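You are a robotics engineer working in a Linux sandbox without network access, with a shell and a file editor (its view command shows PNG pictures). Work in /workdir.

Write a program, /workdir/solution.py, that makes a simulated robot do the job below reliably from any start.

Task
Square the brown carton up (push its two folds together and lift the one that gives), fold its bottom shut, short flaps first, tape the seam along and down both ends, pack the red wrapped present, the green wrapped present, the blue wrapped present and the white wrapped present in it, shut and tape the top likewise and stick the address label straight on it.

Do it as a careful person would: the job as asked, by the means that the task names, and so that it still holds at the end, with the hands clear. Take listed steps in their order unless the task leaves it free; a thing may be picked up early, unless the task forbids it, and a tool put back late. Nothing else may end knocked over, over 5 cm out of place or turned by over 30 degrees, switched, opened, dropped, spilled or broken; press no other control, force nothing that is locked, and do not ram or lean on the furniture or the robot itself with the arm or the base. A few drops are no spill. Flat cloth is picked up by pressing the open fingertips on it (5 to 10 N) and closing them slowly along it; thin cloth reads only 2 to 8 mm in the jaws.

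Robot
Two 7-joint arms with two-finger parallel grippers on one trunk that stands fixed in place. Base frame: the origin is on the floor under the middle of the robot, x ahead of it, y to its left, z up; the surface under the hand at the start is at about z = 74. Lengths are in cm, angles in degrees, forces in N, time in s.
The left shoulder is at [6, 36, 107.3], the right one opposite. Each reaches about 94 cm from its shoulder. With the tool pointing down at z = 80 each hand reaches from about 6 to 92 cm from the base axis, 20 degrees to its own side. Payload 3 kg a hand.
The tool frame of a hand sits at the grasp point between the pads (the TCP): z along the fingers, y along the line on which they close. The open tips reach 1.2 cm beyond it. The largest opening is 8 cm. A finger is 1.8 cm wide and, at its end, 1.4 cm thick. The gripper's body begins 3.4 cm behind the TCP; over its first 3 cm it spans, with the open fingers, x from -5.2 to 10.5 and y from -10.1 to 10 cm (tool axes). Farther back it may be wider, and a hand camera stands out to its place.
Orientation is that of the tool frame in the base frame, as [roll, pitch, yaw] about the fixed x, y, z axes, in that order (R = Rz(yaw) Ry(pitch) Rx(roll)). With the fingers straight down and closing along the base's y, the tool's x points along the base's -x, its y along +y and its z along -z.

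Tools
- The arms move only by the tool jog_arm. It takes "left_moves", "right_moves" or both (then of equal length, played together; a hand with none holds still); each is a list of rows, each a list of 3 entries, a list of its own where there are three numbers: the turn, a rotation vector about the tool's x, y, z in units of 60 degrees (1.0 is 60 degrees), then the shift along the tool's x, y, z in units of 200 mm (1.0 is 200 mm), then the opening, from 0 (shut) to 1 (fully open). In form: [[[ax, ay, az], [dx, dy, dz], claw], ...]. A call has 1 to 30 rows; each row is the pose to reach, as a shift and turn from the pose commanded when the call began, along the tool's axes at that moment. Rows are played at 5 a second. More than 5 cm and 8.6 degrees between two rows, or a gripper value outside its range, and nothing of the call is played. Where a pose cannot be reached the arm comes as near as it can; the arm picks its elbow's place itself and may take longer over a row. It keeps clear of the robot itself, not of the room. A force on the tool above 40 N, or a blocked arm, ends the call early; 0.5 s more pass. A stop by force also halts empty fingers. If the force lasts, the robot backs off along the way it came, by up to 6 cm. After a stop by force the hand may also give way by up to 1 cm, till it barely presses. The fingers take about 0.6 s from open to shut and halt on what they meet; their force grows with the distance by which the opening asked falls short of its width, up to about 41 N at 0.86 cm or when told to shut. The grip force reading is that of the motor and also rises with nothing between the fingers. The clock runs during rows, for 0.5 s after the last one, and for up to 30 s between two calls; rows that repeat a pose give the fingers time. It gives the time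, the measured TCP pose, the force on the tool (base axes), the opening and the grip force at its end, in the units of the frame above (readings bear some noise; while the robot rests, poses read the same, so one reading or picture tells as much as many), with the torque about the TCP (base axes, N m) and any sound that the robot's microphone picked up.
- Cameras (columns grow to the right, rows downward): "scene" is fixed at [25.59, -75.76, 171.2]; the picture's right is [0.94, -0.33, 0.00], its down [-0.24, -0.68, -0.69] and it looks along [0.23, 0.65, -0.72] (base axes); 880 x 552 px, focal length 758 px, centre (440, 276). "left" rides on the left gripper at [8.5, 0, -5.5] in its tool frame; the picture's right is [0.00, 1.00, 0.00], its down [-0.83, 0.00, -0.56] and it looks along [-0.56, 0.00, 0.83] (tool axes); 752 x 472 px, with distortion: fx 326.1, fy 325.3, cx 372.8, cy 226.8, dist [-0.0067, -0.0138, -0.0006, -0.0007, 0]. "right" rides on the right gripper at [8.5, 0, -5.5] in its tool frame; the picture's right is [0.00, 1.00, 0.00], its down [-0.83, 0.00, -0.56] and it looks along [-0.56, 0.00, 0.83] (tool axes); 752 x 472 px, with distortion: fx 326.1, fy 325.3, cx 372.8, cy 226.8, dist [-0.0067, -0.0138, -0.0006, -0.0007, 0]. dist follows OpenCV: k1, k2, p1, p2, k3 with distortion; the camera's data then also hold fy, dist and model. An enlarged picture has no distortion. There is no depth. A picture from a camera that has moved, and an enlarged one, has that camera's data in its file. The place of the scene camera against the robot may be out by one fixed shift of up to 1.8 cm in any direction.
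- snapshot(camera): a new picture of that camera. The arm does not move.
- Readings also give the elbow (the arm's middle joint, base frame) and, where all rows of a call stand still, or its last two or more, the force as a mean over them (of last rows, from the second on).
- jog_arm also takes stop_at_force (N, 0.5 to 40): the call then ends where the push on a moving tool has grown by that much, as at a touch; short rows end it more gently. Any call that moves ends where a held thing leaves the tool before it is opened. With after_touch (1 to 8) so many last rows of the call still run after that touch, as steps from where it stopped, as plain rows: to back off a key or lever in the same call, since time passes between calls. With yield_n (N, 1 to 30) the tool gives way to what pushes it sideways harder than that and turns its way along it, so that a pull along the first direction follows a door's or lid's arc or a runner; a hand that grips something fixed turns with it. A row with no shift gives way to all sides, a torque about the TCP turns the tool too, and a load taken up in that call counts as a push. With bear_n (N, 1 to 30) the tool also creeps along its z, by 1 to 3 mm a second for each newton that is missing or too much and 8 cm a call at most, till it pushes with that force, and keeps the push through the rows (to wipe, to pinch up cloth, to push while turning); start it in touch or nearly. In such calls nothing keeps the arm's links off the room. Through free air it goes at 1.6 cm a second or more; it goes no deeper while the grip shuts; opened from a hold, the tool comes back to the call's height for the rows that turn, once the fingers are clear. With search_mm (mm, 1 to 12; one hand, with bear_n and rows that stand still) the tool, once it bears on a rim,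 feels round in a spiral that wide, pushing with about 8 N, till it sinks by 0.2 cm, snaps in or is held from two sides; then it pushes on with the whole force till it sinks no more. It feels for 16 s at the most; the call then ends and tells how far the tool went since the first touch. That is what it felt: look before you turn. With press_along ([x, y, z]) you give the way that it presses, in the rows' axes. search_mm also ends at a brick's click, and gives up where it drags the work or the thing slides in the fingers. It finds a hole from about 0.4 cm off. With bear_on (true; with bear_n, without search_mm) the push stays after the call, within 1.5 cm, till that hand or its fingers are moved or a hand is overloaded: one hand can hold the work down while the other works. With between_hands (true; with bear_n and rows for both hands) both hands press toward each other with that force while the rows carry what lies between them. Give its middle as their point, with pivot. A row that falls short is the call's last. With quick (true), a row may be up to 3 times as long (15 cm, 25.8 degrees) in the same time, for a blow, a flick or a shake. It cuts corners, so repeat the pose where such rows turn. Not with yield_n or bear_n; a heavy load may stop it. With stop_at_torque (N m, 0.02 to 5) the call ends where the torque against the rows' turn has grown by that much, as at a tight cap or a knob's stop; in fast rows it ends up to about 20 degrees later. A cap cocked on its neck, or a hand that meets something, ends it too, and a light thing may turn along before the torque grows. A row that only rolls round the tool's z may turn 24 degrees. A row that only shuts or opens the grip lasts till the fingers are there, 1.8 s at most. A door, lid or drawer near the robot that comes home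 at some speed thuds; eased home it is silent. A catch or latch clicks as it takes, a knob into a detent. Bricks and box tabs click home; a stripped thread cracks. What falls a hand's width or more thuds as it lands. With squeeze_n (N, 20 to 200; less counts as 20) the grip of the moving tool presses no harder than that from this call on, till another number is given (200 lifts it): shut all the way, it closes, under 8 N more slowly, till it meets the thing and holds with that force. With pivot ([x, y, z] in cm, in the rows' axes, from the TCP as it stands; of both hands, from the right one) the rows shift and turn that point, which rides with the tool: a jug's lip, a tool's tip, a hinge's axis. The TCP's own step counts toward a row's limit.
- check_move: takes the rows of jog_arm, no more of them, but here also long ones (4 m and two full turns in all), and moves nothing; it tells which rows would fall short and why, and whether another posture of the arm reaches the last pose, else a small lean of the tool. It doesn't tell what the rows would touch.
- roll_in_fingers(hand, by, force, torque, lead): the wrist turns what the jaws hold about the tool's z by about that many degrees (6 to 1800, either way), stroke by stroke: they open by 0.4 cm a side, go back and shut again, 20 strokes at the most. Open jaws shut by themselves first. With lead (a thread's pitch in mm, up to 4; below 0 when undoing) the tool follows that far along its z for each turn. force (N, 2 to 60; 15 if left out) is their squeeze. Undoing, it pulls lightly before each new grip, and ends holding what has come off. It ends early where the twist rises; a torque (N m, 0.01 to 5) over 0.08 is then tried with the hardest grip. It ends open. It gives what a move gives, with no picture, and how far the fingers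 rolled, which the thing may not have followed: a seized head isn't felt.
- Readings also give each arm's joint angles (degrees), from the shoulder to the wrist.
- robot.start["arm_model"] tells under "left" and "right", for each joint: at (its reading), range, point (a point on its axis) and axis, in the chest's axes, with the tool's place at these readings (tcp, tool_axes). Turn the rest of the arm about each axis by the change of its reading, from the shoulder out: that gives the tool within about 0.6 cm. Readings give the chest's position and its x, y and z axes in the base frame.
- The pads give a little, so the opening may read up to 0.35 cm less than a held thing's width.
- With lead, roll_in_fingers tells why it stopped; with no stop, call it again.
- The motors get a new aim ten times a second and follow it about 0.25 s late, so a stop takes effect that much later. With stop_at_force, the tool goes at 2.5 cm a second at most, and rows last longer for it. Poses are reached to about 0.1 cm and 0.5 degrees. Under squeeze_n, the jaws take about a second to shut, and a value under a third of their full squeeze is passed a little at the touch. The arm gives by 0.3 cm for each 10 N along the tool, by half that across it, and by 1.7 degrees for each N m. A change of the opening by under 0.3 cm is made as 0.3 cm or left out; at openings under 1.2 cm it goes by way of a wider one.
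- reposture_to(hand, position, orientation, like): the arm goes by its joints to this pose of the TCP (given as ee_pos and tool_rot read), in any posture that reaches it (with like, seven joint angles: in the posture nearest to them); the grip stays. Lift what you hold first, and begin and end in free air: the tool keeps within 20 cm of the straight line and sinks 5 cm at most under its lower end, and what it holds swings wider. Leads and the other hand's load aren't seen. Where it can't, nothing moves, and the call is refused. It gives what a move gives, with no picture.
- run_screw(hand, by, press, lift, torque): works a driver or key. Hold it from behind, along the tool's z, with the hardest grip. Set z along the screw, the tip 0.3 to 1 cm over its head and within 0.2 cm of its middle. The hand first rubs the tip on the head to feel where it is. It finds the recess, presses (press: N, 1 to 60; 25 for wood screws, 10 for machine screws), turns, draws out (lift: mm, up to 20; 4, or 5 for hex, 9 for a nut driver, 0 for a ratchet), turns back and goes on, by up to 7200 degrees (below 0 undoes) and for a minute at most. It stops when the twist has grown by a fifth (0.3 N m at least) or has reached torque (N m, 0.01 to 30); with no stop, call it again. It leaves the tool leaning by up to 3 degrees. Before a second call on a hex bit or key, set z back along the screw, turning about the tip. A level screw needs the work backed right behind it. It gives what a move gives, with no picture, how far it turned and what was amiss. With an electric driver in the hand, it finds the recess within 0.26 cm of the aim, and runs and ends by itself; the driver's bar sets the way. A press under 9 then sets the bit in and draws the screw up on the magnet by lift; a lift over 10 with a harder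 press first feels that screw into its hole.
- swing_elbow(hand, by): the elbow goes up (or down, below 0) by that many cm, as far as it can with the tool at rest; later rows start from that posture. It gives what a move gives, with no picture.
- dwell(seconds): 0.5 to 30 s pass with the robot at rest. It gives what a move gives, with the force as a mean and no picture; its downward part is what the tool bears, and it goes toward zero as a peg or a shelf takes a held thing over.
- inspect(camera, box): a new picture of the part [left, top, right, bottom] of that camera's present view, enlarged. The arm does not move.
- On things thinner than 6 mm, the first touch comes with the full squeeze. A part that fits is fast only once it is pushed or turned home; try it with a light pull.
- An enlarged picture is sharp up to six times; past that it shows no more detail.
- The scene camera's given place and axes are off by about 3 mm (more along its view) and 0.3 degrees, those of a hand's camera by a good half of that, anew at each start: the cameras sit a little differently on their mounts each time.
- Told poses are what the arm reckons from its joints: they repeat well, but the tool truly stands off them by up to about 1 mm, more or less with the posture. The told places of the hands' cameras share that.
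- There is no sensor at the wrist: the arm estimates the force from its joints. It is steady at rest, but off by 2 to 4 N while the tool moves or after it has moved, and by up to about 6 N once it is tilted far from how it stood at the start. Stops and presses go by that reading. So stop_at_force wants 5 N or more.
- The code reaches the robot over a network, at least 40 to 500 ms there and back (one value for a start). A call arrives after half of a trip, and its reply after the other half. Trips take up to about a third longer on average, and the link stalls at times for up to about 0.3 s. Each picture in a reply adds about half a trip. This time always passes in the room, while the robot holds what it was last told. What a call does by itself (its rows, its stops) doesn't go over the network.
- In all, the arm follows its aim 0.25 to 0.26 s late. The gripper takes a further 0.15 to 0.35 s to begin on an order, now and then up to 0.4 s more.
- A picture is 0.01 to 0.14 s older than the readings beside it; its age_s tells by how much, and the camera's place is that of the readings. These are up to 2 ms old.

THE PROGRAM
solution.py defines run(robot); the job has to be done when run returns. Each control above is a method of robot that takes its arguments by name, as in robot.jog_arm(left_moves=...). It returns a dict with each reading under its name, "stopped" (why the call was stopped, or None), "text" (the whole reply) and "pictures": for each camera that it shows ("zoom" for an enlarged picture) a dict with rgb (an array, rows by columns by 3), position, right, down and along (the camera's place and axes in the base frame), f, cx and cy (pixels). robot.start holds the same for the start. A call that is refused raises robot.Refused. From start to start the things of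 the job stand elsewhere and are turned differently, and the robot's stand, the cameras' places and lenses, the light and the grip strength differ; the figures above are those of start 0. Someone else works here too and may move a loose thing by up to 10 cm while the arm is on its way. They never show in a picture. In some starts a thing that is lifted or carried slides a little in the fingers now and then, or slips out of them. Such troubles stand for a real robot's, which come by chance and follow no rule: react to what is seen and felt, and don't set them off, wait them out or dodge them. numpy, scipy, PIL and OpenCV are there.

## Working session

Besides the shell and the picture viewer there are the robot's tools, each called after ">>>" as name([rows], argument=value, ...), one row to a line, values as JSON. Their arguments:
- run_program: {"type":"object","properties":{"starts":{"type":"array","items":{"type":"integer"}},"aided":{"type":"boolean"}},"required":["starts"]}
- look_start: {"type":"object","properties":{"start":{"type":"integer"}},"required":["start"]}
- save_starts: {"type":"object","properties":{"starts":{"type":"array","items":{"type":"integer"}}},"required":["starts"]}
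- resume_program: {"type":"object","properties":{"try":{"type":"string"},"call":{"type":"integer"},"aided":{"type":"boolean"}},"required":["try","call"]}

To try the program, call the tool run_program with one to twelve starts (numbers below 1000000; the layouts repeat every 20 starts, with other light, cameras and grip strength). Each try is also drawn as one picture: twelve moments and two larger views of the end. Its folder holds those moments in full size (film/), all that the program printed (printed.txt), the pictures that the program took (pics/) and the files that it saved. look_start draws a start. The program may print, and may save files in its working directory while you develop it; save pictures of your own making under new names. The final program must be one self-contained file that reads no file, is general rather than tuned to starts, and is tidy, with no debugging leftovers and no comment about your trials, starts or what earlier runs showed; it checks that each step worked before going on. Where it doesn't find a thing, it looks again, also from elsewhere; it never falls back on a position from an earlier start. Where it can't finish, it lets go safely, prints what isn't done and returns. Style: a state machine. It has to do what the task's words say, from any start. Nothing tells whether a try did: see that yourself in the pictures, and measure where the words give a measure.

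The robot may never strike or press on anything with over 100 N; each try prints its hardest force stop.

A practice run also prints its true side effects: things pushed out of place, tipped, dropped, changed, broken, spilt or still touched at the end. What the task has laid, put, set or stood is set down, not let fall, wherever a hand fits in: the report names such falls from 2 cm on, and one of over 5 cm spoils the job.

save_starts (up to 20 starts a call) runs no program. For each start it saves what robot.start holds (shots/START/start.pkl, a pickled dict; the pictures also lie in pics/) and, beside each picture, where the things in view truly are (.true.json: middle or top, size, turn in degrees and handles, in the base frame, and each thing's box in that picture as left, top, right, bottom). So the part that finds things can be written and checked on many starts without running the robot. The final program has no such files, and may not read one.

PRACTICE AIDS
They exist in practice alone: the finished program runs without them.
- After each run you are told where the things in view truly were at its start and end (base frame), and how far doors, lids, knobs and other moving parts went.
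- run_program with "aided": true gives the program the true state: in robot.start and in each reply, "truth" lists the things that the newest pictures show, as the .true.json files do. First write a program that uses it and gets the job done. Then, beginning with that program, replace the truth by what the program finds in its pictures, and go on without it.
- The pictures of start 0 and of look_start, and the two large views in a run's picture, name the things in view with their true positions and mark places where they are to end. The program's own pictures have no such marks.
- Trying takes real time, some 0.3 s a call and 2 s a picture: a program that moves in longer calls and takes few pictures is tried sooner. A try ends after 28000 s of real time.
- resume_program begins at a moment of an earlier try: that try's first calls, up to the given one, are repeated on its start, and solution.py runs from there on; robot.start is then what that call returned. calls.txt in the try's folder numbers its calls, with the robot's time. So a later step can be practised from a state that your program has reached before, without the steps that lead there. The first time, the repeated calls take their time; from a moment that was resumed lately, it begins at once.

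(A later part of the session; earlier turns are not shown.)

```bash
cd /workdir; sed -n 1,470p src/p8_job.py
```

```text
# ---------------------------------------------------------------- the job

STEPS = ('square the carton', 'fold the bottom', 'tape the bottom', *(f'pack the {name} present' for name in PRESENTS),
         'fold the top', 'tape the top', 'put the tape gun back', 'stick the label on')
SURVEYS = (((50, 16, 126, 3), (44, -26, 126, 18)), ((40, 24, 128, 10), (56, -34, 128, 2)),
           ((54, 6, 122, 6), (38, -22, 128, 8)))

# The hand's body fits the carton only along its middle, so the presents go there in two stacks, the right one first.
# For each layer and stack: the hand's lean, its offset along the present and its place across the carton.
STOWAGE = (((15, 1.6, 0.3), (20, -1.0, 2.7)), ((0, 1.4, -2.0), (10, -1.0, 2.7)))
FLOOR = 0.5


def sweep(*stations, step=5):
    """Values in steps from the first station through the others, without the first."""
    return [value for first, last in zip(stations, stations[1:])
            for value in np.linspace(first, last, int(np.ceil(np.abs(np.subtract(last, first)).max() / step)) + 1)[1:]]


def expect(condition, complaint):
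    if not condition:
        raise Trouble(complaint)


class Job:
    """Each state looks at what it needs, acts, checks the result and returns the next state."""

    def __init__(self, robot):
        self.arms, self.scene, self.done = Arms(robot), Scene(), set()
        self.flat = self.carton = self.place = None  # the carton flat, standing, and where it is to be taped
        self.views = []  # the pictures in which the standing carton was last seen
        self.overbend = 18  # how far past upright the long flaps are pushed so that they stay upright
        self.gun_grip, self.rips = None, 0  # the hand in the gun's frame; rips heard on the walls, until checked
        self.stacks, self.blocked = ([], []), []  # heights of the packed presents; grasps that met something
        self.lifted, self.jams = False, 0  # of the present that is being packed
        self.skew = None  # of the hand against the label
        self.setbacks, self.bends, self.regrips = Counter(), 0, 0

    @property
    def end(self):
        """The end of the carton that is up."""
        return 'bottom' if self.carton.frame.p[2] > ON_FLAPS - 1 else 'top'

    def unpacked(self):
        return [name for name in PRESENTS if f'pack the {name} present' not in self.done]

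    def next_state(self):
        """What the standing carton needs next, as it was last seen."""
        long, short = self.carton.long.values(), self.carton.short.values()
        if 'stick the label on' in self.done:
            return None
        if self.rips:
            return self.check_taped
        if f'tape the {self.end}' in self.done:
            return self.turn_over if self.end == 'bottom' else self.tidy_gun
        if self.lifted and find_inside(self.views, self.unpacked()[0], self.carton.frame) is not None:
            return self.take_out
        if self.end == 'top' and self.unpacked():
            return self.pack if max(long) < -45 else self.open_long_flaps
        if min(long) > 26:
            return self.hold_flaps_shut
        if min(short) > 45:
            return self.fold_long_flaps
        lowest, highest = (-14, -2) if self.end == 'top' or self.setbacks['fold_short_flaps'] else (-14, 6)
        return self.fold_short_flaps if lowest < min(long) and max(long) < highest else self.raise_long_flaps

    # ---- looking

    def clear_height(self):
        return (self.carton.frame.p[2] if self.carton else ON_FLAPS) + 12

    def clutter(self):
        return [frame @ solid for frame, solid in self.scene.small_things()]

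    def overview(self, which=0):
        self.arms.travel(self.clear_height(), **{hand: aim_camera(vec(x, y, z), (x + ahead, y, TABLE), -X).jaws(8)
                                                 for hand, (x, y, z, ahead) in zip(HANDS, SURVEYS[which])})
        self.arms.unwind()
        return [self.arms.look(hand) for hand in HANDS]

    def views_across(self, centre, z, yaw=65):
        self.arms.travel(self.clear_height(), **{hand: overlook(sign, centre, z, yaw) for hand, sign in SIGN.items()})
        self.arms.unwind()
        return [self.arms.look(hand, self.clutter()) for hand in HANDS]

    def measure(self, *guesses):
        """Look at the standing carton and keep whichever guess, once fitted, shows it best."""
        frame = guesses[0].frame
        for yaw, rise, match in ((65, 28, 0.6), (45, 34, 0.6), (55, 24, 0.5)):
            self.views = self.views_across(frame.p, min(frame.p[2] + rise, 121), yaw)
            carton = best_carton(self.views, guesses, match)
            if carton:
                self.carton = carton
                return
        raise Trouble('the carton is not seen as expected')

    def stand_by(self):
        """The right hand goes where it is out of the left one's way and has the carton in view."""
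        self.arms.travel(self.clear_height(), right=overlook(-1, self.carton.frame.p - 16 * Y, TABLE + 38))

    def carton_stayed(self):
        """A glance from the right hand, since somebody may have moved the carton."""
        seen = best_carton([self.arms.look(RIGHT, self.clutter())], [self.carton])
        return bool(seen) and seen.frame.gap(self.carton.frame)[0] < 1.5

    def taken(self):
        """Where no present and no board can be."""
        scene = self.scene
        solids = [rectangle(0, scene.edge, -90, 90), rectangle(0, 120, scene.left_end, 90)]
        solids += gun_solids(scene.gun) + [scene.feeder @ FEEDER, scene.label @ LABEL]
        solids += [scene.leaflet @ rectangle(-0.5, 30, -25, 25)] if scene.leaflet else []
        return solids + (self.carton.solids()[:1] if self.carton else [self.flat @ FLAT])

    # ---- states

    def survey(self):
        scene, views = self.scene, []
        for which in range(len(SURVEYS)):
            views += self.overview(which)
            scene.edge, scene.right_end, scene.left_end = find_table(views)
            self.arms.wall = scene.left_end
            scene.leaflet = find_leaflet(views, scene.edge)
            scene.gun = scene.gun_home = find_gun(views)
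            scene.label = scene.feeder = find_label(views)
            self.flat = find_flat_carton(views)
            if self.flat and scene.gun and scene.label:
                scene.board = find_board(views, self.taken())
            if scene.board:
                scene.presents = {name: find_present(views[-2], name, scene.board, self.taken()) for name in PRESENTS}
                if all(scene.presents.values()) and scene.leaflet:
                    break
        expect(scene.board, 'the things of the job were not all found')
        return self.slide_carton

    def find_flat_again(self):
        for which in range(len(SURVEYS)):
            flat = find_flat_carton(self.overview(which))
            if flat:
                self.flat = flat
                return
        raise Trouble('the flat carton was not found')

    def follow_flat(self, hands):
        """True if the flat carton still lies about where it was seen."""
        flat = follow_flat_carton([self.arms.look(hand, self.clutter()) for hand in hands], self.flat)
        if flat and self.flat.gap(flat)[0] < 2 and self.flat.gap(flat)[1] < 5:
            self.flat = flat
            return True
        self.find_flat_again()
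        return False

    def slide_carton(self):
        """Slide the flat carton to where both hands fit beside its folds, the one that gives on the left."""
        arms, goal = self.arms, self.scene.place_for_squaring(self.flat)
        for _ in range(4):
            shift, turn = self.flat.gap(goal)
            if shift < 1.2 and turn < 4:
                break
            midway = self.flat.toward(goal, 0.5).yaw
            press = Pose([0, 0, 2.3], down(wrap(midway - 45, 180) + 45 - midway), 8)
            arms.travel(TABLE + 20, left=overlook(1, goal.p + 20 * Y, TABLE + 42), right=self.flat @ press.up(12))
            if not self.follow_flat(HANDS):
                continue
            arms.move(right=self.flat @ press.up(1), step=2.5)
            arms.move(right=self.flat @ press.up(-0.6), step=0.3)
            arms.move(right=[frame @ press.up(-0.6) for frame in self.scene.way_to_slide(self.flat, goal)],
                      step=1, turn=3)
            self.find_flat_again()
        expect(self.flat.gap(goal)[0] < 3 and self.flat.gap(goal)[1] < 10, 'the flat carton did not slide')
        return self.square

    def square(self):
        """Push the folds together, lift the one that gives, and open the tube past square so that it stays open."""
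        arms = self.arms
        arms.travel(TABLE + 20, **{hand: self.flat @ beside_fold(sign, 1, 16) for hand, sign in SIGN.items()})
        if not self.follow_flat(HANDS):
            return self.slide_carton if self.setback(self.slide_carton, 'the flat carton has moved') else None
        flat, preload = self.flat, 0.72 + 0.05 * self.setbacks['square']
        arms.move_both(flat, beside_fold, [(1, 4)], step=2.5)
        expect(not arms.move_both(flat, beside_fold, [(1, 1.4)], step=0.5, stop_at_force=10),
               'a hand met something beside the carton')
        arms.move_both(flat, beside_fold, [-preload], step=0.25)
        arms.move(left=[flat @ fold_lifted(angle, preload) for angle in sweep(0, 35, step=1.5)])
        arms.move_both(flat, folds_opened, sweep((37.5, 0, 0), (60, 25, 10), (90, 40, 20), (115, 60, 32), step=3.5))
        try:
            arms.move_both(flat, folds_opened, sweep((115, 60, 32), (136, 78, 42), step=2), stop_at_force=15)
        finally:
            back = sweep((122, 66, 35), (110, 57, 30), (85, 40, 22), (66, 30, 20), step=3.5)
            arms.move_both(flat, folds_opened, back)
        arms.move(left=arms.aim[LEFT].moved(flat.R @ vec(-8, 0, 4)),
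                  right=arms.aim[RIGHT].moved(flat.R @ vec(3, 0, 10)), step=0.8)
        return self.stand_up

    def stand_up(self):
        """Pinch the upper bottom flap and set the tube on its top flaps, its long walls across the robot."""
        arms = self.arms
        views = self.views_across(self.flat.p, TABLE + 40)
        tube = find_lying_carton(views, self.flat)
        if tube is None:
            self.tip_onto_long_wall(views)
            self.find_flat_again()
            return self.slide_carton if self.setback(self.square, 'the carton did not open') else None
        x, y, yaw, corner = tube
        crease = level(x, y, yaw) @ level(2 * HALF_WIDTH * cos(corner), -5.05, 90, SKIN + 2 * HALF_WIDTH * sin(corner))
        self.place = self.scene.place_for_taping(ON_FLAPS, self.flat.p)
        arms.travel(TABLE + 28, left=crease @ at_lying_flap(12, 12, 40), right=overlook(-1, self.place.p - 22 * Y, 112))
        arms.move(left=crease @ [at_lying_flap(11.5, 0.5), at_lying_flap(5.3, 0)], step=2)
        arms.move(left=[crease @ at_lying_flap(5.3, rise, 62, opening)
                        for rise, opening in ((0.3, 3), (0.8, 1.5)) + ((1.5, 0),) * 4])
        expect(arms.pose[LEFT].opening > 0.15, 'the flap was missed')
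        on_flap = Pose([-HALF_WIDTH * cos(corner), -HALF_WIDTH * sin(corner), 5.65], down(180), 0)
        pinch = within_reach(LEFT, level(*self.place.p[:2], 90, ON_FLAPS) @ on_flap.up(8)).up(-8)
        with arms.carrying():
            arms.move(left=[crease @ at_lying_flap(5.3, 9, 62, 0), crease @ at_lying_flap(1, 16, 40, 0), pinch.up(8)],
                      step=2, turn=5)
            arms.move(left=pinch.up(2.5), step=1.5)
        arms.move(left=pinch.up(-1.2), step=0.4, stop_at_force=6)
        arms.grip(LEFT, 4)
        self.measure(Carton(pinch @ on_flap.inv(), 85 - corner))
        self.done.add('square the carton')
        return self.next_state()

    def tip_onto_long_wall(self, views):
        """A tube that was let go too early may have come down on its short wall."""
        tube = find_lying_carton(views, self.flat, HALF_WIDTH)
        if tube is not None:
            first, last = (level(*tube[:3]) @ behind_tall_tube(tube[3], gap) for gap in (3, -10))
            self.arms.travel(TABLE + 30, left=overlook(1, self.flat.p + 25 * Y, TABLE + 40), right=first.up(5))
            self.arms.move(right=[first, last], step=0.6, stop_at_force=10)
            raise Trouble('the carton stood on its short wall')

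    def turn_carton(self, goal):
        """Pinch the right long flap and carry the open carton to the goal frame."""
        arms = self.arms
        for _ in range(3):
            carton = self.carton
            shift, turn = carton.frame.gap(goal)
            if shift < 2 and turn < 6:
                return
            pinch = pinch_right_flap(carton.long[-1])
            arms.travel(self.clear_height() + 2, left=overlook(1, goal.p + 14 * Y, self.clear_height() + 10),
                        right=carton.frame @ pinch.up(4))
            missed = arms.move(right=carton.frame @ pinch, step=0.5, stop_at_force=10) or arms.grip(RIGHT, 0) < 0.15
            if not missed:
                pinch = pinch.jaws(0)
                arms.move(right=[carton.frame.toward(goal, share) @ pinch.up(0.6) for share in np.linspace(0, 1, 17)]
                          + [goal @ pinch], step=1.5)
                carton = carton.placed(goal)
            arms.grip(RIGHT, 4)
            self.measure(carton)
        raise Trouble('the carton did not turn')

    def fold_short_flaps(self):
        """Both at once and past level, so that they stay well bent."""
        arms = self.arms
        if self.end == 'top':
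            self.place = self.scene.place_for_taping(ON_BOTTOM, self.carton.frame.p)
        self.turn_carton(level(*self.place.p[:2], 90, self.place.p[2]))
        frame = self.carton.frame
        y = np.clip(4.1 - FLAP * sin(self.carton.long[1]), 3.7, 5.7)  # the long flap passes between fingers and camera
        arms.travel(self.clear_height(), **{hand: frame @ at_short(sign, y, -4, 12) for hand, sign in SIGN.items()})
        arms.move_both(frame, at_short, [(y, -3.5, 4)], step=2)
        arms.move_both(frame, push_short, [(y, angle) for angle in (0, *sweep(0, 128))], step=0.6, stop_at_force=20)
        reached = (frame.inv() @ arms.aim[LEFT]).p
        angle = np.clip(bearing([reached[2], 11 - reached[0]]), 0, 90)
        arms.move_both(frame, push_short, [(y, share * angle) for share in (1, 0.7, 0.45)], step=1)
        arms.move_both(frame, at_short, [(y, 0, 12)])
        self.measure(Carton(frame, 2, self.carton.long.values(), (60, 60)))
        expect(min(self.carton.short.values()) > 45, 'the short flaps did not fold')
        return self.next_state()

    def fold_long_flaps(self):
        """Upright short flaps would wedge the long ones, so they are held down until the right one covers them."""
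        arms = self.arms
        if self.carton.long[-1] < 15:
            self.turn_carton(self.place)
        frame, (left, right), x = self.carton.frame, self.carton.long.values(), self.carton.between_short_flaps(4.4)

        def edge(side, first, last):
            return [frame @ on_long_edge(side, angle) for angle in sweep(first, last, step=4)]
        first = press_short_flaps(x, 11, 0) if right < 35 else on_long_edge(1, left, 4)
        arms.travel(self.clear_height(), left=frame @ first, right=frame @ on_long_edge(-1, right, 4, 33))
        if right < 35:
            arms.move(left=frame @ press_short_flaps(x, 6, 0), step=2.5)
            arms.move(left=frame @ [press_short_flaps(x, 0, 0), press_short_flaps(x, -1, 8)], step=0.8)
        arms.move(right=frame @ on_long_edge(-1, right, 0.6), step=1.5)
        arms.move(right=frame @ on_long_edge(-1, right), step=0.3)
        if right < 35:
            arms.move(right=edge(-1, right, 40))
            arms.move(left=frame @ press_short_flaps(x, 11, 8), step=2)
            arms.grip(LEFT, 0)
        left -= 3
        arms.move(left=frame @ [on_long_edge(1, left, 4), on_long_edge(1, left, 0.6)], step=1.5)
        arms.move(left=frame @ on_long_edge(1, left), step=0.3)
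        arms.move(right=edge(-1, max(right, 40), 66))
        expect(not arms.move(left=edge(1, left, 66), stop_at_force=18), 'the left long flap did not follow')
        arms.move_both(frame, on_long_edge, sweep(66, 90, step=4))
        arms.call('dwell', seconds=10 if self.end == 'top' else 2)
        arms.move_both(frame, on_long_edge, [(angle, 0.3, 55) for angle in (80, 70, 60, 50, 40)] + [(35, 3, 45)],
                       step=1)
        self.measure(Carton(frame, 2, (47, 47), (85, 85)))
        expect(min(self.carton.long.values()) > 26, 'the long flaps did not fold')
        return self.next_state()

    def hold_flaps_shut(self):
        arms, frame = self.arms, self.carton.frame
        first = np.clip(min(self.carton.long.values()) - 12, 15, 35)
        arms.travel(self.clear_height(), left=frame @ on_long_flaps(first, 5),
                    right=frame @ Pose([2, -20, 20], down(90), 8))
        arms.turn_right_shoulder()
        arms.move(left=frame @ on_long_flaps(first, 1.5), step=2)
        arms.move(left=frame @ [*map(on_long_flaps, sweep(first, 90)), on_long_flaps(90, -0.4)])
        shut = best_carton([arms.look(RIGHT, self.clutter())], [Carton(frame, 2, (90, 90), (90, 90))])
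        expect(shut and min(shut.long.values()) > 75, 'the long flaps are not shut')
        self.carton = shut
        self.done.add(f'fold the {self.end}')
        return self.take_gun

    def grip_gun(self, grip, squeeze):
        arms, grip = self.arms, grip.jaws(6)
        arms.move(right=grip @ Pose(-5.5 * Z, opening=6), step=2.5)
        expect(not arms.move(right=grip @ Pose(-0.5 * Z, opening=6), step=0.5, stop_at_force=10),
               'the hand met the tape gun too early')
        arms.move(right=grip, step=0.3)
        expect(1.8 < arms.grip(RIGHT, 0, squeeze_n=squeeze) < 2.6, 'the tape gun was missed')

    def lift_gun(self):
        arms, scene = self.arms, self.scene
        expect(scene.gun, 'the tape gun is lost')
        for _ in range(3):
            arms.travel(self.clear_height() + 2, right=scene.gun @ Pose([-5, -1.8, 16], down(0), 8))
            believed, scene.gun = scene.gun, find_gun([arms.look(RIGHT)])
            expect(scene.gun, 'the tape gun is not where it was')
            scene.gun_home = scene.gun_home if self.gun_grip else scene.gun
            if scene.gun.gap(believed)[0] < 2:
                break
        gun, scene.gun, self.gun_grip = scene.gun, None, GUN_GRIP
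        expect(not scene.crowding(cloud(hand_at(gun @ GUN_GRIP)), self.carton, 0.5), 'the tape gun is hemmed in')
        self.grip_gun(gun @ GUN_GRIP, 200)
        arms.move(right=[gun @ gun_raised(share) @ GUN_GRIP for share in np.linspace(0, 1, 11)])

    def take_gun(self):
        self.lift_gun()
        return self.tape

    def tidy_gun(self):
        """After a fall the gun may lie beside its place."""
        if self.scene.gun:
            shift, turn = self.scene.gun.gap(self.scene.gun_home)
            if shift > 3 or turn > 15:
                self.lift_gun()
                self.put_gun_back()
            self.done.add('put the tape gun back')
        return self.take_label

    def see_fallen_gun(self):
        """The gun's pose, and the views that it was found in."""
        arms, hidden = self.arms, self.clutter() + self.scene.before_table()
        for which in range(len(SURVEYS)):
            views = self.overview(which)
            for view in views:
                view.hide(hidden)
            red = find_red(views)
            if red is None:
                continue
            views = []
            for yaw in (70, 0, -70):
                arms.travel(self.clear_height(), left=overlook(1, vec(50, 25, 0), TABLE + 38),
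                            right=within_reach(RIGHT, overlook(-1, red, TABLE + 38, yaw)))
                views.append(arms.look(RIGHT, hidden))
            gun = find_fallen_gun(views)
            if gun:
                return gun, views
        raise Trouble('the tape gun was not found')

    def fetch_gun(self):
        """One step toward having the fallen gun lie at its place again, the right way up."""
        scene, home = self.scene, self.scene.gun_home
        gun, views = self.see_fallen_gun()
        lying = level(*gun.p[:2], gun.yaw, GUN_Z)
        upright, (shift, turn) = gun.R[2, 2] > 0.95 and gun.p[2] < GUN_Z + 2, lying.gap(home)
        if upright and shift < 12 and turn < 45 and scene.risk([lying @ GUN_GRIP.jaws(6)], self.carton) < 1:
            scene.gun, self.setbacks['fetch_gun'] = lying, 0
            return self.look_again
        grips = [(lean, twist) for lean in range(-225, 46, 15) for twist in (0, 180)]
        grip = scene.safest(grips, lambda *grip: [gun @ on_gun_tail(*grip, back) for back in (0, 8)], self.carton)
        fall = abs(gun.R[2, 1]) > 0.85 and scene.safest(
            ((40, 0), (40, 6), (40, 12), (-40, 0)),
            lambda *fall: [on_standing_gun(gun), on_standing_gun(gun, *fall)], self.carton)
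        if fall:
            self.tip_gun_over(gun, *fall)
        elif grip and not (upright and turn < 35):
            self.lay_gun_back(gun, views, *grip)
        else:
            self.pull_gun(gun)
        raise Trouble('the tape gun had to be moved')

    def come_over(self, pose):
        """Take the right hand slowly to a pose in free air, turning its wrist the way that stays within its range."""
        arms, above = self.arms, self.clear_height() + 6
        halfway = down(20 + wrap(facing(pose) - 40) / 2)
        arms.move(right=[within_reach(RIGHT, Pose([*pose.p[:2], above], R, pose.opening)) for R in (halfway, pose.R)])
        expect(not arms.move(right=pose, step=0.5, stop_at_force=15), 'the hand met something above the tape gun')

    def tip_gun_over(self, gun, tip, slide):
        arms = self.arms
        self.come_over(on_standing_gun(gun, back=6))
        expect(not arms.move(right=on_standing_gun(gun), step=0.5, stop_at_force=10), 'the hand met the tape gun')
        expect(arms.grip(RIGHT, 0, squeeze_n=20) > 4, 'the tape gun was missed')
        arms.move(right=[on_standing_gun(gun, share * tip, share * slide).up(0.3).jaws(0)
                         for share in np.linspace(0, 1, 9)], step=0.7, stop_at_force=20)
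        arms.grip(RIGHT, 8)

    def pull_gun(self, gun):
        """Press on its roll and draw it along."""
        arms, way = self.arms, self.scene.pull_for(gun, self.carton)

        def poses(*option):
            return [on_gun_roll(gun, *option).moved(shift) for shift in (0 * Z, 8 * Z, way)]
        leans = [(0, 0)] + [(lean, swing) for lean in (15, 30, 45) for swing in (0, 45, 90, 135, -45)]
        options = [(yaw, *lean) for lean in leans for yaw in (0, 30, -30, 60, -60, 90, -90)
                   if clearances(cloud(hand_at(on_gun_roll(gun, yaw, *lean))), [(gun, GUN_TIP)]) > 0.5]
        option = self.scene.safest(options, poses, self.carton)
        expect(option, 'the tape gun is out of reach')
        touch = poses(*option)[0]
        self.come_over(touch.up(3))
        expect(arms.move(right=touch.up(-2), step=0.2, stop_at_force=7), 'the tape gun was missed')
        pressing = {'bear_n': 15, 'press_along': (-Z @ touch.R).tolist()}
        arms.move(right=[arms.aim[RIGHT]] * 4 + [arms.aim[RIGHT].moved(way)], step=0.7, **pressing)

    def lay_gun_back(self, gun, views, lean, twist):
        """Lift it by its handle's end, swing it to hang hub forward, and lay it down at its place."""
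        arms, home, grip = self.arms, self.scene.gun_home, gun @ on_gun_tail(lean, twist)
        self.come_over(gun @ on_gun_tail(lean, twist, 8))
        gun = find_fallen_gun(views + [arms.look(RIGHT, self.clutter())], gun) or gun
        self.grip_gun(gun @ on_gun_tail(lean, twist), 20)
        goal = level(max(home.p[0], 55), home.p[1], -15 if twist else home.yaw, GUN_Z)
        way = [gun.p + share * (goal.p - gun.p) for share in np.linspace(0, 1, 5)]
        over_carton = min(np.hypot(*(point - self.carton.frame.p)[:2]) for point in way) < 24
        height = (self.carton.frame.p[2] if over_carton else TABLE) + 32
        hung = [within_reach(RIGHT, Pose([*point[:2], height], down(yaw), 0))
                for point, yaw in zip(way, np.linspace(40 + wrap(facing(grip) - 40), goal.yaw + twist, 5))]
        arms.move(right=hung[0], step=1.5)
        arms.move(right=hung[1:], step=2.5)
        arms.move(right=[goal @ Pose([-3, -1.77, 29], lay_by_tail(0, lean, twist).R, 0) for lean in (0, 32, -32)],
                  step=2.5, turn=6)
        arms.move(right=[goal @ lay_by_tail(slope, np.interp(slope, (45, 90), (-32, 0)), twist)
                         for slope in (0, *sweep(0, 80))], step=2.5)
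        arms.move(right=goal @ lay_by_tail(90, 0, twist), step=0.5, stop_at_force=10)
        arms.grip(RIGHT, 6)
        above = self.clear_height() + 6
        arms.travel(above, right=within_reach(RIGHT, Pose([*goal.p[:2], above], down(twist / 2), 8)))

    def gun_at(self, x, rise, tilt, y=0, twist=0):
        """The right hand's pose for a station of the gun, twisted against the handle by so many degrees."""
        grip = Pose(self.gun_grip.p, rot(Z, twist) @ self.gun_grip.R, 0)
        return self.carton.frame @ gun_on_lid(x, rise, tilt, y) @ grip

    def roll_on_wall(self, end, tilt, first, last):
        """The jaws give under the gun's leverage, so with the roller on the wall a twist of the hand sets its push.

        The roll rips audibly for each 2 cm or so of tape that sticks; the count is returned."""
        arms, x = self.arms, end * (HALF_LENGTH + SKIN + 0.9)
        twist = np.interp(arms.squeeze[RIGHT], (20, 34), (11, 3)) + 2 * (end < 0)
        arms.sounds.clear()
        for extra in (0, 4):
            arms.move(right=[self.gun_at(x, first, tilt), self.gun_at(x, first, tilt, twist=-end * (twist + extra)),
                             self.gun_at(x, last, tilt, twist=-end * (twist + extra + 2))], step=0.45, turn=2)
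```

```bash
cd /workdir; sed -n 471,910p src/p8_job.py
```

```text
            arms.move(right=self.gun_at(x, last, tilt), turn=3)
            if arms.sounds.count('rip') >= 2:
                break
        expect('rip' in arms.sounds, 'the tape did not stick to the wall')
        return arms.sounds.count('rip')

    def roll_onto_lid(self, opening):
        """The handle slides in the jaws, so the lid is felt for; pried jaws tell of a roller caught behind the edge."""
        arms = self.arms
        arms.move(right=[self.gun_at(12.6, 0.4, 0), self.gun_at(12.4, 2.6, 0)], step=0.6)
        for rise in np.arange(2.6, 5.5, 0.7):
            caught = arms.move(right=self.gun_at(10, rise, 0), step=0.5, stop_at_force=12)
            if not caught and arms.pose[RIGHT].opening < opening + 0.08:
                break
        expect(arms.move(right=self.gun_at(10, -0.3, 0), step=0.25, stop_at_force=8), 'the roller missed the lid')
        slide = (arms.aim[RIGHT].p - self.gun_at(10, 1.15, 0).p)[2]
        self.gun_grip = self.gun_grip.moved(-slide * X)

    def roll_on_lid(self, stations, weight):
        """Keep the roller's push at about 9 N."""
        for x, tilt in stations:
            self.arms.move(right=self.gun_at(x, 0.8, tilt), step=0.7)
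            excess = np.clip(self.arms.force[RIGHT][2] - weight - 9, -9, 30)
            self.gun_grip = self.gun_grip.moved(-excess / 30 * X)

    def carry_gun(self, *frames):
        """Low over the table, from where it is through these frames."""
        frames = [self.arms.aim[RIGHT] @ self.gun_grip.inv(), *frames]
        way = [frame for pair in zip(frames, frames[1:]) for frame in gun_way(*pair)[1:]]
        self.arms.move(right=[frame @ self.gun_grip for frame in way], step=2.5)

    def tape(self):
        try:
            self.run_tape()
        except Trouble as trouble:
            if not isinstance(trouble, Slip):
                self.put_gun_back()
            raise
        self.put_gun_back()
        return self.check_taped

    def run_tape(self):
        """Up the far wall, along the seam and down the near wall; tilting the gun back then cuts the tape."""
        arms, frame, gun = self.arms, self.carton.frame, self.gun_at
        self.carry_gun((arms.aim[RIGHT] @ GUN_GRIP.inv()).up(2.5), frame @ gun_on_lid(14, -6, 0, GUN_BESIDE_WALL))
        arms.move(right=[gun(14, -6, 0), gun(13.2, -6, 0)], step=2)
        weight, opening = arms.force[RIGHT][2], arms.pose[RIGHT].opening
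        rips = self.roll_on_wall(1, 0, -6, -0.5)
        self.roll_onto_lid(opening)
        arms.move(left=frame @ on_long_flaps(90, -0.4))
        self.roll_on_lid(((10, 0), (8, 0), (4, 0)), weight)
        expect(arms.pose[RIGHT].opening < opening + 0.3, 'the roller is caught')
        arms.move(left=[frame @ on_long_flaps(90, 1.5), frame @ on_long_flaps(90, 3).moved(6 * Y)], step=1)
        arms.move(left=[frame @ on_long_flaps(90, 7).moved(14 * Y), frame @ hold_beside_tape(10).moved(8 * Y)])
        self.roll_on_lid(((1, 5), (-2, 10), (-6, 20), (-9, 28)), weight)
        arms.move(left=frame @ [hold_beside_tape(6), hold_beside_tape(1)], step=2.5)
        arms.move(left=frame @ hold_beside_tape(-0.7), step=0.3)
        with arms.carrying():
            arms.move(right=[gun(-10.6, 0.8, 32), gun(-11.5, 1.8, 40), gun(-13.2, 1.2, 55), gun(-13.2, -1.8, 66)],
                      step=0.7)
        self.rips = min(rips, self.roll_on_wall(-1, 66, -2, -5.8))
        for tilt in range(46, 20, -4):
            arms.move(right=gun(-12.2, -5.8, tilt), turn=3)
            if 'snap' in arms.sounds or np.linalg.norm(arms.force[RIGHT] - weight * Z) > 8:
                break
        arms.move(right=[gun(-15, -5, tilt), gun(-15, -5, 20, -6), gun(-15, -4, 10, GUN_BESIDE_WALL)], step=1.5)

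    def put_gun_back(self):
        """Sideways off the carton, then down on its nose and flat."""
        arms, frame, home = self.arms, self.carton.frame, self.scene.gun_home
        gun = arms.aim[RIGHT] @ self.gun_grip.inv()
        aside = vec(0, min(GUN_BESIDE_WALL - 2 - (frame.inv() @ gun @ GUN_ROLLER)[1], 0), 1)
        self.carry_gun(gun.moved(frame.R @ aside), home @ gun_raised(1).up(2.5))
        arms.move(right=[home @ gun_raised(share).up(0.3) @ self.gun_grip for share in np.linspace(1, 0, 11)], step=1.2,
                  left=arms.aim[LEFT].at_least(self.clear_height()))
        arms.move(right=home.up(-0.5) @ self.gun_grip, step=0.3, stop_at_force=9)
        arms.grip(RIGHT, 6)
        self.scene.gun = home

    def check_taped(self):
        self.measure(self.carton)
        rips, self.rips = self.rips, 0
        expect(min(self.carton.long.values()) > 75, 'the tape does not hold the flaps')
        expect(taped_share(self.views, self.carton.frame) > 0.9, 'the tape does not cover the seam')
        expect(rips > 1 or self.setbacks['check_taped'] > 1, 'the tape does not reach far down both ends')
        self.done.add(f'tape the {self.end}')
        return self.next_state()

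    def turn_over(self):
        """Squeeze the long walls between both hands' fingertips and roll the carton end over end."""
        arms, axis = self.arms, self.carton.frame.at_height(0)

        def squeeze(*stations, **options):
            return arms.move_both(axis, squeeze_wall, stations, **options)
        arms.travel(self.clear_height(), **{hand: axis @ squeeze_wall(sign, FLIP_GRIP_Z + 14, 0, 4)
                                            for hand, sign in SIGN.items()})
        squeeze((FLIP_GRIP_Z + 5, 0, 1.5), step=2.5)
        expect(not squeeze((FLIP_GRIP_Z, 0, 1.5), step=0.5, stop_at_force=10), 'a hand met something beside the carton')
        squeeze((FLIP_GRIP_Z, 0, -0.8), step=0.4)
        swing = np.clip(44 - left_wrist_bend(arms.aim[LEFT]), 0, 14)
        with arms.carrying():
            squeeze((FLIP_Z, 0, -0.8), step=1.5)
            squeeze(*((FLIP_Z, turn, -0.8, -swing * sin(turn)) for turn in sweep(0, 180, step=6)))
            squeeze((FLIP_END_Z + 1.5, 180, -0.8), step=1.2)
        squeeze((FLIP_END_Z - 0.1, 180, -0.8), step=0.3)
        squeeze((FLIP_END_Z, 180, 1.5), step=0.5)
        squeeze((FLIP_END_Z + 6, 180, 2), (FLIP_END_Z + 22, 180, 6), (FLIP_END_Z + 22, 90, 6))
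        self.measure(Carton(axis.at_height(ON_BOTTOM), -2), self.carton)
        expect(self.end == 'top', 'the carton was not turned over')
        return self.next_state()

    def open_long_flaps(self):
        """Bend the long flaps far out, so that they stay clear of the hand's camera."""
        arms, frame = self.arms, self.carton.frame
        arms.travel(self.clear_height(), **{hand: frame @ at_long(sign, 2, 11, 15) for hand, sign in SIGN.items()})
        arms.move_both(frame, at_long, [(2, 5.5, 15)], step=2)
        arms.move_both(frame, push_long_out, [0, *sweep(0, -125, step=6)])
        arms.move_both(frame, push_long_out, [-100, -75, -50], step=1.5)
        self.overbend = 18
        self.measure(Carton(frame, self.carton.shear, (-64, -64)))
        expect(max(self.carton.long.values()) < -45, 'the long flaps did not stay open')
        return self.next_state()

    def clearest(self, name, options):
        """Of these lists of left hand poses, the one with the most room that does not strain the arm."""
        others = copy(self.scene)
        others.presents = {key: present for key, present in self.scene.presents.items() if key != name}

        def cost(poses):
            points = cloud([solid for pose in poses for solid in hand_at(pose)])
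            blocked = sum(poses[0].gap(pose)[0] < 1 and poses[0].gap(pose)[1] < 30 for pose in self.blocked)
            return others.crowding(points, self.carton, 1) + arm_strain(poses[0]) + blocked
        return min(options, key=lambda poses: cost(poses) + (poses[0].opening > 7) / 10)

    def next_stack(self):
        return int(len(self.stacks[1]) < len(self.stacks[0]))

    def stowage(self, stack):
        return STOWAGE[bool(self.stacks[stack])][stack]

    def stowed(self, stack, height):
        """The left hand's pose with a present of this height on that stack."""
        lean, _, across = self.stowage(stack)
        z = FLOOR + height + (sum(self.stacks[stack]) - 0.2 if self.stacks[stack] else 0)
        return self.carton.frame.at_height(TABLE) @ Pose([0, across, z], leaning(-90, lean), 0)

    def grasp_for(self, name):
        (frame, size), (lean, offset, _) = self.scene.presents[name], self.stowage(self.next_stack())
        grasps = []
        for turn in range(0, 360, 90):
            length, width = abs(rot(Z, turn) @ size)[:2]
            along = np.clip(offset, 1.2 - length / 2, length / 2 - 1.2)
            grasp = Pose([-along, 0, size[2] - 0.6], leaning(0, lean), min(width + 1.6, 8))
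            grasps.append([frame @ level(0, 0, turn, 0) @ grasp])
        return self.clearest(name, grasps)[0]

    def see_presents(self, views, wanted):
        """Bring the presents' places up to date; how far the wanted one was from where it was believed."""
        presents, before = self.scene.presents, self.scene.presents[wanted]
        presents[wanted] = None
        for name in self.unpacked():
            found = (find_present(view, name, self.scene.board, self.taken()) for view in views)
            presents[name] = next(filter(None, found), presents[name])
        return before.frame.gap(presents[wanted].frame)[0] if before and presents[wanted] else np.inf

    def reach_for(self, name):
        """Come down over the present until it is seen right between the fingers; False if the carton is in the way."""
        arms, scene, rise = self.arms, self.scene, 13
        searches = iter(range(-1, len(SURVEYS)))
        for _ in range(10):
            if scene.presents[name]:
                grasp = self.grasp_for(name).jaws(8)
                hemmed_in = room_beside(self.carton, grasp) < 0.3
                rise = 18 if hemmed_in else rise
                if rise < 13:
                    arms.travel(TABLE + 16, left=grasp.up(13))
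                else:
                    arms.travel(TABLE + 25, left=aloft(grasp))
                arms.move(left=grasp.up(rise), step=2.5)
                error = self.see_presents([arms.look(LEFT)], name)
                if rise != 13 and error < 1:
                    return not hemmed_in
                rise = 4 if error < 3 else 13
            elif (which := next(searches, 0)) < 0:
                arms.travel(TABLE + 25, left=aloft(overlook(1, scene.board.p, TABLE)))
                self.see_presents([arms.look(LEFT)], name)
            else:
                self.see_presents(self.overview(which), name)
                self.stand_by()
        raise Trouble(f'the {name} present was not found')

    def fetch_present(self, name):
        """It lies too close to the carton for an upright hand, so a leaning one takes it to the board."""
        frame, size = self.scene.presents[name]
        way = self.clearest(name, [
            [frame @ level(0, 0, turn + skew, 0) @ tool(size[2] * Z, leaning(0, lean), 8, (back - 0.6) * Z)
             for back in (0, 3, 6, 14)]
            for turn in range(0, 360, 90) if abs(rot(Z, turn) @ size)[1] < 6
            for skew in (0, -20, 20) for lean in (0, -15, -30, 15, 30, 45)])
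        self.arms.travel(TABLE + 25, left=way[-1])
        self.arms.move(left=way[0], step=0.5, stop_at_force=10)
        self.put_on_board(name, frame, size, way[-1].p - way[0].p + Z)

    def put_on_board(self, name, frame, size, way_out):
        """Grip the present that stands on this frame, take it out that way and set it down where the board has room."""
        arms, scene = self.arms, self.scene
        expect(arms.grip(LEFT, 0, squeeze_n=20) > 2.4, f'the {name} present was missed')
        held, opening = arms.aim[LEFT], min(arms.pose[LEFT].opening + 1.6, 8)
        scene.presents[name], grip = None, frame.inv() @ held
        place = scene.place_on_board(frame.yaw, grip.jaws(opening), size, self.carton)
        with arms.carrying():
            arms.move(left=[held.up(0.5), held.moved(way_out)], step=0.5, stop_at_force=20)
            arms.travel(TABLE + 25, left=place @ grip.up(5))
        arms.move(left=place @ grip.up(-2), step=0.4, stop_at_force=7)
        arms.grip(LEFT, opening)
        scene.presents[name], self.lifted = Present(place, size), False

    def topple(self, name):
        """A present that has come to stand on its end is too tall for the carton."""
        frame, size = self.scene.presents[name]
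        turns = (0, 180) if size[0] < size[1] else (90, 270)
        pushes = [[frame @ level(0, 0, turn, 0) @ Pose([x, 0, size[2] + 0.2], down(yaw), 0)
                   for x in (-min(size) / 2 - 1.6, 2)] for turn in turns for yaw in (0, 180)]
        start, end = self.clearest(name, pushes)
        self.arms.travel(TABLE + 20, left=start.up(2))
        self.arms.move(left=[start, end, end.up(3)], step=0.6, stop_at_force=10)

    def push_stack_aside(self):
        """Push the right stack's upper present over to the wall, to make room for the left stack."""
        floor, top = self.carton.frame.at_height(TABLE), FLOOR + sum(self.stacks[0])
        way = [floor @ Pose([0, y, top + z], leaning(-90, lean), 2)
               for y, z, lean in ((3.8, 2.2, 24), (3.8, 0.3, 24), (0.8, 0.3, 16), (1.5, 1.1, 17))]
        self.arms.move(left=[self.arms.aim[LEFT].at_height(way[0].p[2]), *way], step=0.7, stop_at_force=15)
        self.arms.move(left=self.arms.aim[LEFT].at_height(TABLE + 25), step=2.5)

    def count_packed(self, name):
        self.scene.presents[name], self.lifted, self.jams = None, False, 0
        self.done.add(f'pack the {name} present')

    def pack(self):
        arms, name, stack = self.arms, self.unpacked()[0], self.next_stack()
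        self.stand_by()
        if self.jams and stack:
            arms.travel(TABLE + 25, left=self.stowed(1, 0).at_height(TABLE + 16).jaws(2))
            self.push_stack_aside()
        if not self.reach_for(name):
            self.fetch_present(name)
            raise Trouble(f'the {name} present lay too close to the carton')
        (frame, size), grasp = self.scene.presents[name], self.grasp_for(name)
        if size[2] > 5.2:
            self.topple(name)
            raise Trouble(f'the {name} present stood on its end')
        width, stowed = abs(grasp.R[:, 1] @ frame.R) @ size, self.stowed(stack, size[2])
        arms.move(left=grasp.up(3), step=2.5)
        if arms.move(left=grasp, step=0.5, stop_at_force=10):
            self.blocked.append(grasp)
            raise Trouble(f'the hand met something on its way to the {name} present')
        expect(abs(arms.grip(LEFT, 0, squeeze_n=20) - width) < 0.5, f'the {name} present was missed')
        self.lifted = True
        with arms.carrying():
            arms.move(left=grasp.jaws(0).up(3), step=1.5)
            arms.move(left=[grasp.jaws(0).up(11), aloft(grasp.jaws(0)), stowed.at_height(TABLE + 25)])
            expect(self.carton_stayed(), 'the carton has moved')
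            arms.move(left=stowed.at_height(TABLE + 16), step=2.5)
            arms.move(left=stowed, step=0.5, stop_at_force=12)
            if arms.aim[LEFT].p[2] > (ON_BOTTOM - 1.2 if self.jams else stowed.p[2] + 1.5):
                self.jams += 1
                raise Trouble(f'the {name} present does not go in')
        expect(abs(arms.pose[LEFT].opening - width) < 0.5, f'the {name} present slipped out')
        arms.grip(LEFT, min(width + 1.2, 8))
        self.stacks[stack].append(size[2])
        self.count_packed(name)
        if not stack and len(self.stacks[0]) == 1:
            self.push_stack_aside()
        self.measure(self.carton)
        return self.next_state()

    def take_out(self):
        """A present that fell into the carton goes back to the board; where the hand cannot get at it, it stays."""
        name, frame = self.unpacked()[0], self.carton.frame
        x, y, _ = find_inside(self.views, name, frame) + 0.6 * X
        stack, size = int(y > 0), vec(*PRESENTS[name])
        if abs(x) > 4 or self.setbacks['take_out'] % 3 == 2:
            self.stacks[stack].extend([size[2]] * int(abs(x) < 4))
            self.count_packed(name)
            return self.next_state()
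        grasp = self.stowed(stack, size[2]).moved(np.clip(x, -0.8, 0.8) * frame.R[:, 0]).jaws(8)
        self.stand_by()
        self.arms.travel(TABLE + 25, left=grasp.at_height(TABLE + 16))
        self.arms.move(left=grasp, step=0.5, stop_at_force=10)
        under_hand = level(*grasp.p[:2], facing(grasp), grasp.p[2] + 0.6 - size[2])
        self.put_on_board(name, under_hand, size, (TABLE + 16 - self.arms.aim[LEFT].p[2]) * Z)
        return self.look_again

    def raise_long_flaps(self):
        """Bring the long flaps back to just outside upright, where the short ones pass between them."""
        arms, frame, angles = self.arms, self.carton.frame, self.carton.long
        self.bends += 1
        expect(self.bends % 5, 'the long flaps do not stay upright')
        if min(angles.values()) <= -14:
            first = min(angles.values()) - 10
            outside = against_flap(first - 5, 8.5, 30, 0.9, 1)
            arms.travel(self.clear_height(), **{hand: frame @ at_long(sign, outside[0] - 1, 14, 15)
                                                for hand, sign in SIGN.items()})
            arms.move_both(frame, at_long, [(*outside, 30)], step=2.5)
            arms.move_both(frame, push_long_in, [first, *sweep(first, self.overbend, step=7)])
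            arms.move_both(frame, at_long, [(-7, 7, 35)], step=1.5)
            self.overbend += 4
        else:
            arms.travel(self.clear_height(), **{hand: frame @ at_long(sign, 2.7, 12, 22)
                                                for hand, sign in SIGN.items()})
            arms.move_both(frame, at_long, [(2.7, 6.2, 22)], step=2)
            arms.move_both(frame, push_long_out, [-12], step=0.5)
            arms.move_both(frame, at_long, [(2, 6.2, 18)])
            self.overbend = 14
        self.measure(Carton(frame, self.carton.shear, (-5, -5), self.carton.short.values()))
        return self.next_state()

    def take_label(self):
        arms, scene = self.arms, self.scene
        self.stand_by()
        for rise in (17, 17, 30, 17):
            arms.travel(self.clear_height(), left=scene.label @ Pose([-4, 0, rise], down(-60), 8))
            label = find_label([arms.look(LEFT)])
            settled = label is not None and rise < 20 and label.gap(scene.label)[0] < 2
            scene.label = scene.feeder = label or scene.label
            if settled:
                break
        if not settled and self.skew is not None:
            return self.press_label
        expect(settled, 'the label was not found')
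        expect(self.carton_stayed(), 'the carton has moved')
        self.skew = np.clip((22 + left_wrist_bend(label @ under_label(0, 0, 0, 0))) / 1.75, 0, 22)

        def under(*stations):
            return [label @ under_label(self.skew, *station) for station in stations]
        beside = label @ level(-3, -14, 15, 0) @ under_label(self.skew, 0, 14, 3.5)  # keeps the wrist bent
        arms.move(left=[Pose(beside.p, down(-60), 3.5), beside, *under((-1.5, 6, 3.5))])
        arms.move(left=under((-1, -1.4, 3.5), (1, -1.1, 3.5), (1.3, 0.3, 3.5), (1.9, 1.6, 3.5)), step=0.6)
        with suppress(Trouble):  # the label jolts the fingers as they close on it
            arms.move(left=under(*((1.9, 1.6, opening) for opening in sweep(3.5, 0, step=0.5))), squeeze_n=200)
        arms.grip(LEFT, 0)
        arms.move(left=under((2.2, 3, 0), (2.8, 6, 0), (3, 13, 0)), step=0.6)
        return self.lay_label

    def lay_label(self):
        """Stand the label on its far end on the left flap, tip it down flat and draw the finger off its glue."""
        arms, frame, skew = self.arms, self.carton.frame, self.skew
        arms.travel(TABLE, left=frame @ tip_label(skew, 57).up(8))
        arms.move(left=frame @ tip_label(skew, 57).up(1), step=1.5)
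        arms.move(left=[frame @ tip_label(skew, angle) for angle in (57, *sweep(57, 0))], step=0.6)
        arms.grip(LEFT, 1.2)
        arms.move(left=[arms.aim[LEFT].moved(frame.R @ vec(-back, 0, -1)) for back in (1.3, 4.5)], step=0.3)
        arms.move(left=arms.aim[LEFT].moved(frame.R @ vec(-3, 0, 5)), step=1)
        return self.press_label

    def see_label(self, guess=None):
        frame = self.carton.frame
        self.arms.travel(self.clear_height(), left=frame @ Pose([-0.5, 0.6, LID + 14], down(-90), 8))
        return find_label_on_lid(self.arms.look(LEFT), guess or frame @ level(-0.5, 3.6, 0, LID))

    def press_label(self):
        arms, label = self.arms, self.see_label()
        if not label:
            self.measure(self.carton)  # the glue on the finger may have drawn the carton along
            label = self.see_label()
        if not label:
            return self.regrip_label
        for x in (4, 0, -4):
            press = label @ tool([x, 0, 0], down(0), 3)
            arms.move(left=press.up(2), step=2.5)
            arms.move(left=press.up(-0.8), step=0.3, stop_at_force=10)
            arms.move(left=press.up(2), step=1)
        label = self.see_label(label)
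        expect(label and abs(wrap(label.yaw - self.carton.frame.yaw, 180)) < 8, 'the label does not lie straight')
        self.done.add('stick the label on')
        return self.stand_clear

    def regrip_label(self):
        """A label that is not on the carton may cling to a finger: let it hang straight and shut the jaws on it."""
        self.regrips += 1
        expect(self.regrips % 3, 'the label is not on the carton')
        above = self.carton.frame @ tool([0, 3.6, LID + 18], leaning(-90, self.skew), 1.2)
        self.arms.travel(self.clear_height(), left=above)
        self.arms.call('dwell', seconds=3)
        self.arms.grip(LEFT, 0)
        return self.lay_label

    def stand_clear(self):
        self.arms.move(left=self.arms.aim[LEFT].up(10))

    # ---- setbacks

    def setback(self, state, reason):
        """Note it; True while the state is worth another try."""
        print(f'{state.__name__}: {reason}')
        self.setbacks[state.__name__] += 1
        tries = 9 if state in (self.square, self.pack, self.tape, self.fetch_gun) else 4
        return self.setbacks[state.__name__] < tries

    def let_go(self):
        """Each hand rises and leaves the other one's side; the left one may have to wait for the right one."""
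        arms = self.arms
        for hand in (LEFT, RIGHT, LEFT):
            try:
                arms.withdraw(hand, self.clear_height())
                if SIGN[hand] * arms.aim[hand].p[1] < -10:
                    arms.move(**{hand: arms.aim[hand].moved(-arms.aim[hand].p[1] * Y)}, step=2.5)
            except Trouble as trouble:
                print(f'letting go: {trouble}')

    def look_again(self):
        if not self.scene.board:
            return self.survey
        if not self.carton:
            return self.stand_up
        all_taped = self.end == 'top' and (self.rips or 'tape the top' in self.done)
        if not self.scene.gun and not (all_taped and self.setbacks['fetch_gun'] > 7):
            return self.fetch_gun
        guesses = [self.carton]
        if self.end == 'bottom' and 'tape the bottom' in self.done:
            guesses.insert(0, Carton(self.carton.frame.at_height(ON_BOTTOM)))
        self.measure(*guesses)
        return self.next_state()

    def run(self, state):
        while state:
            try:
                state = state()
            except Exception as trouble:
                state = self.look_again if self.setback(state, trouble) else None
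                self.let_go()
        self.let_go()
        left_over = [step for step in STEPS if step not in self.done]
        print('Not done: ' + ', '.join(left_over) if left_over else 'All done.')


def run(robot):
    job = Job(robot)
    job.run(job.survey)
```

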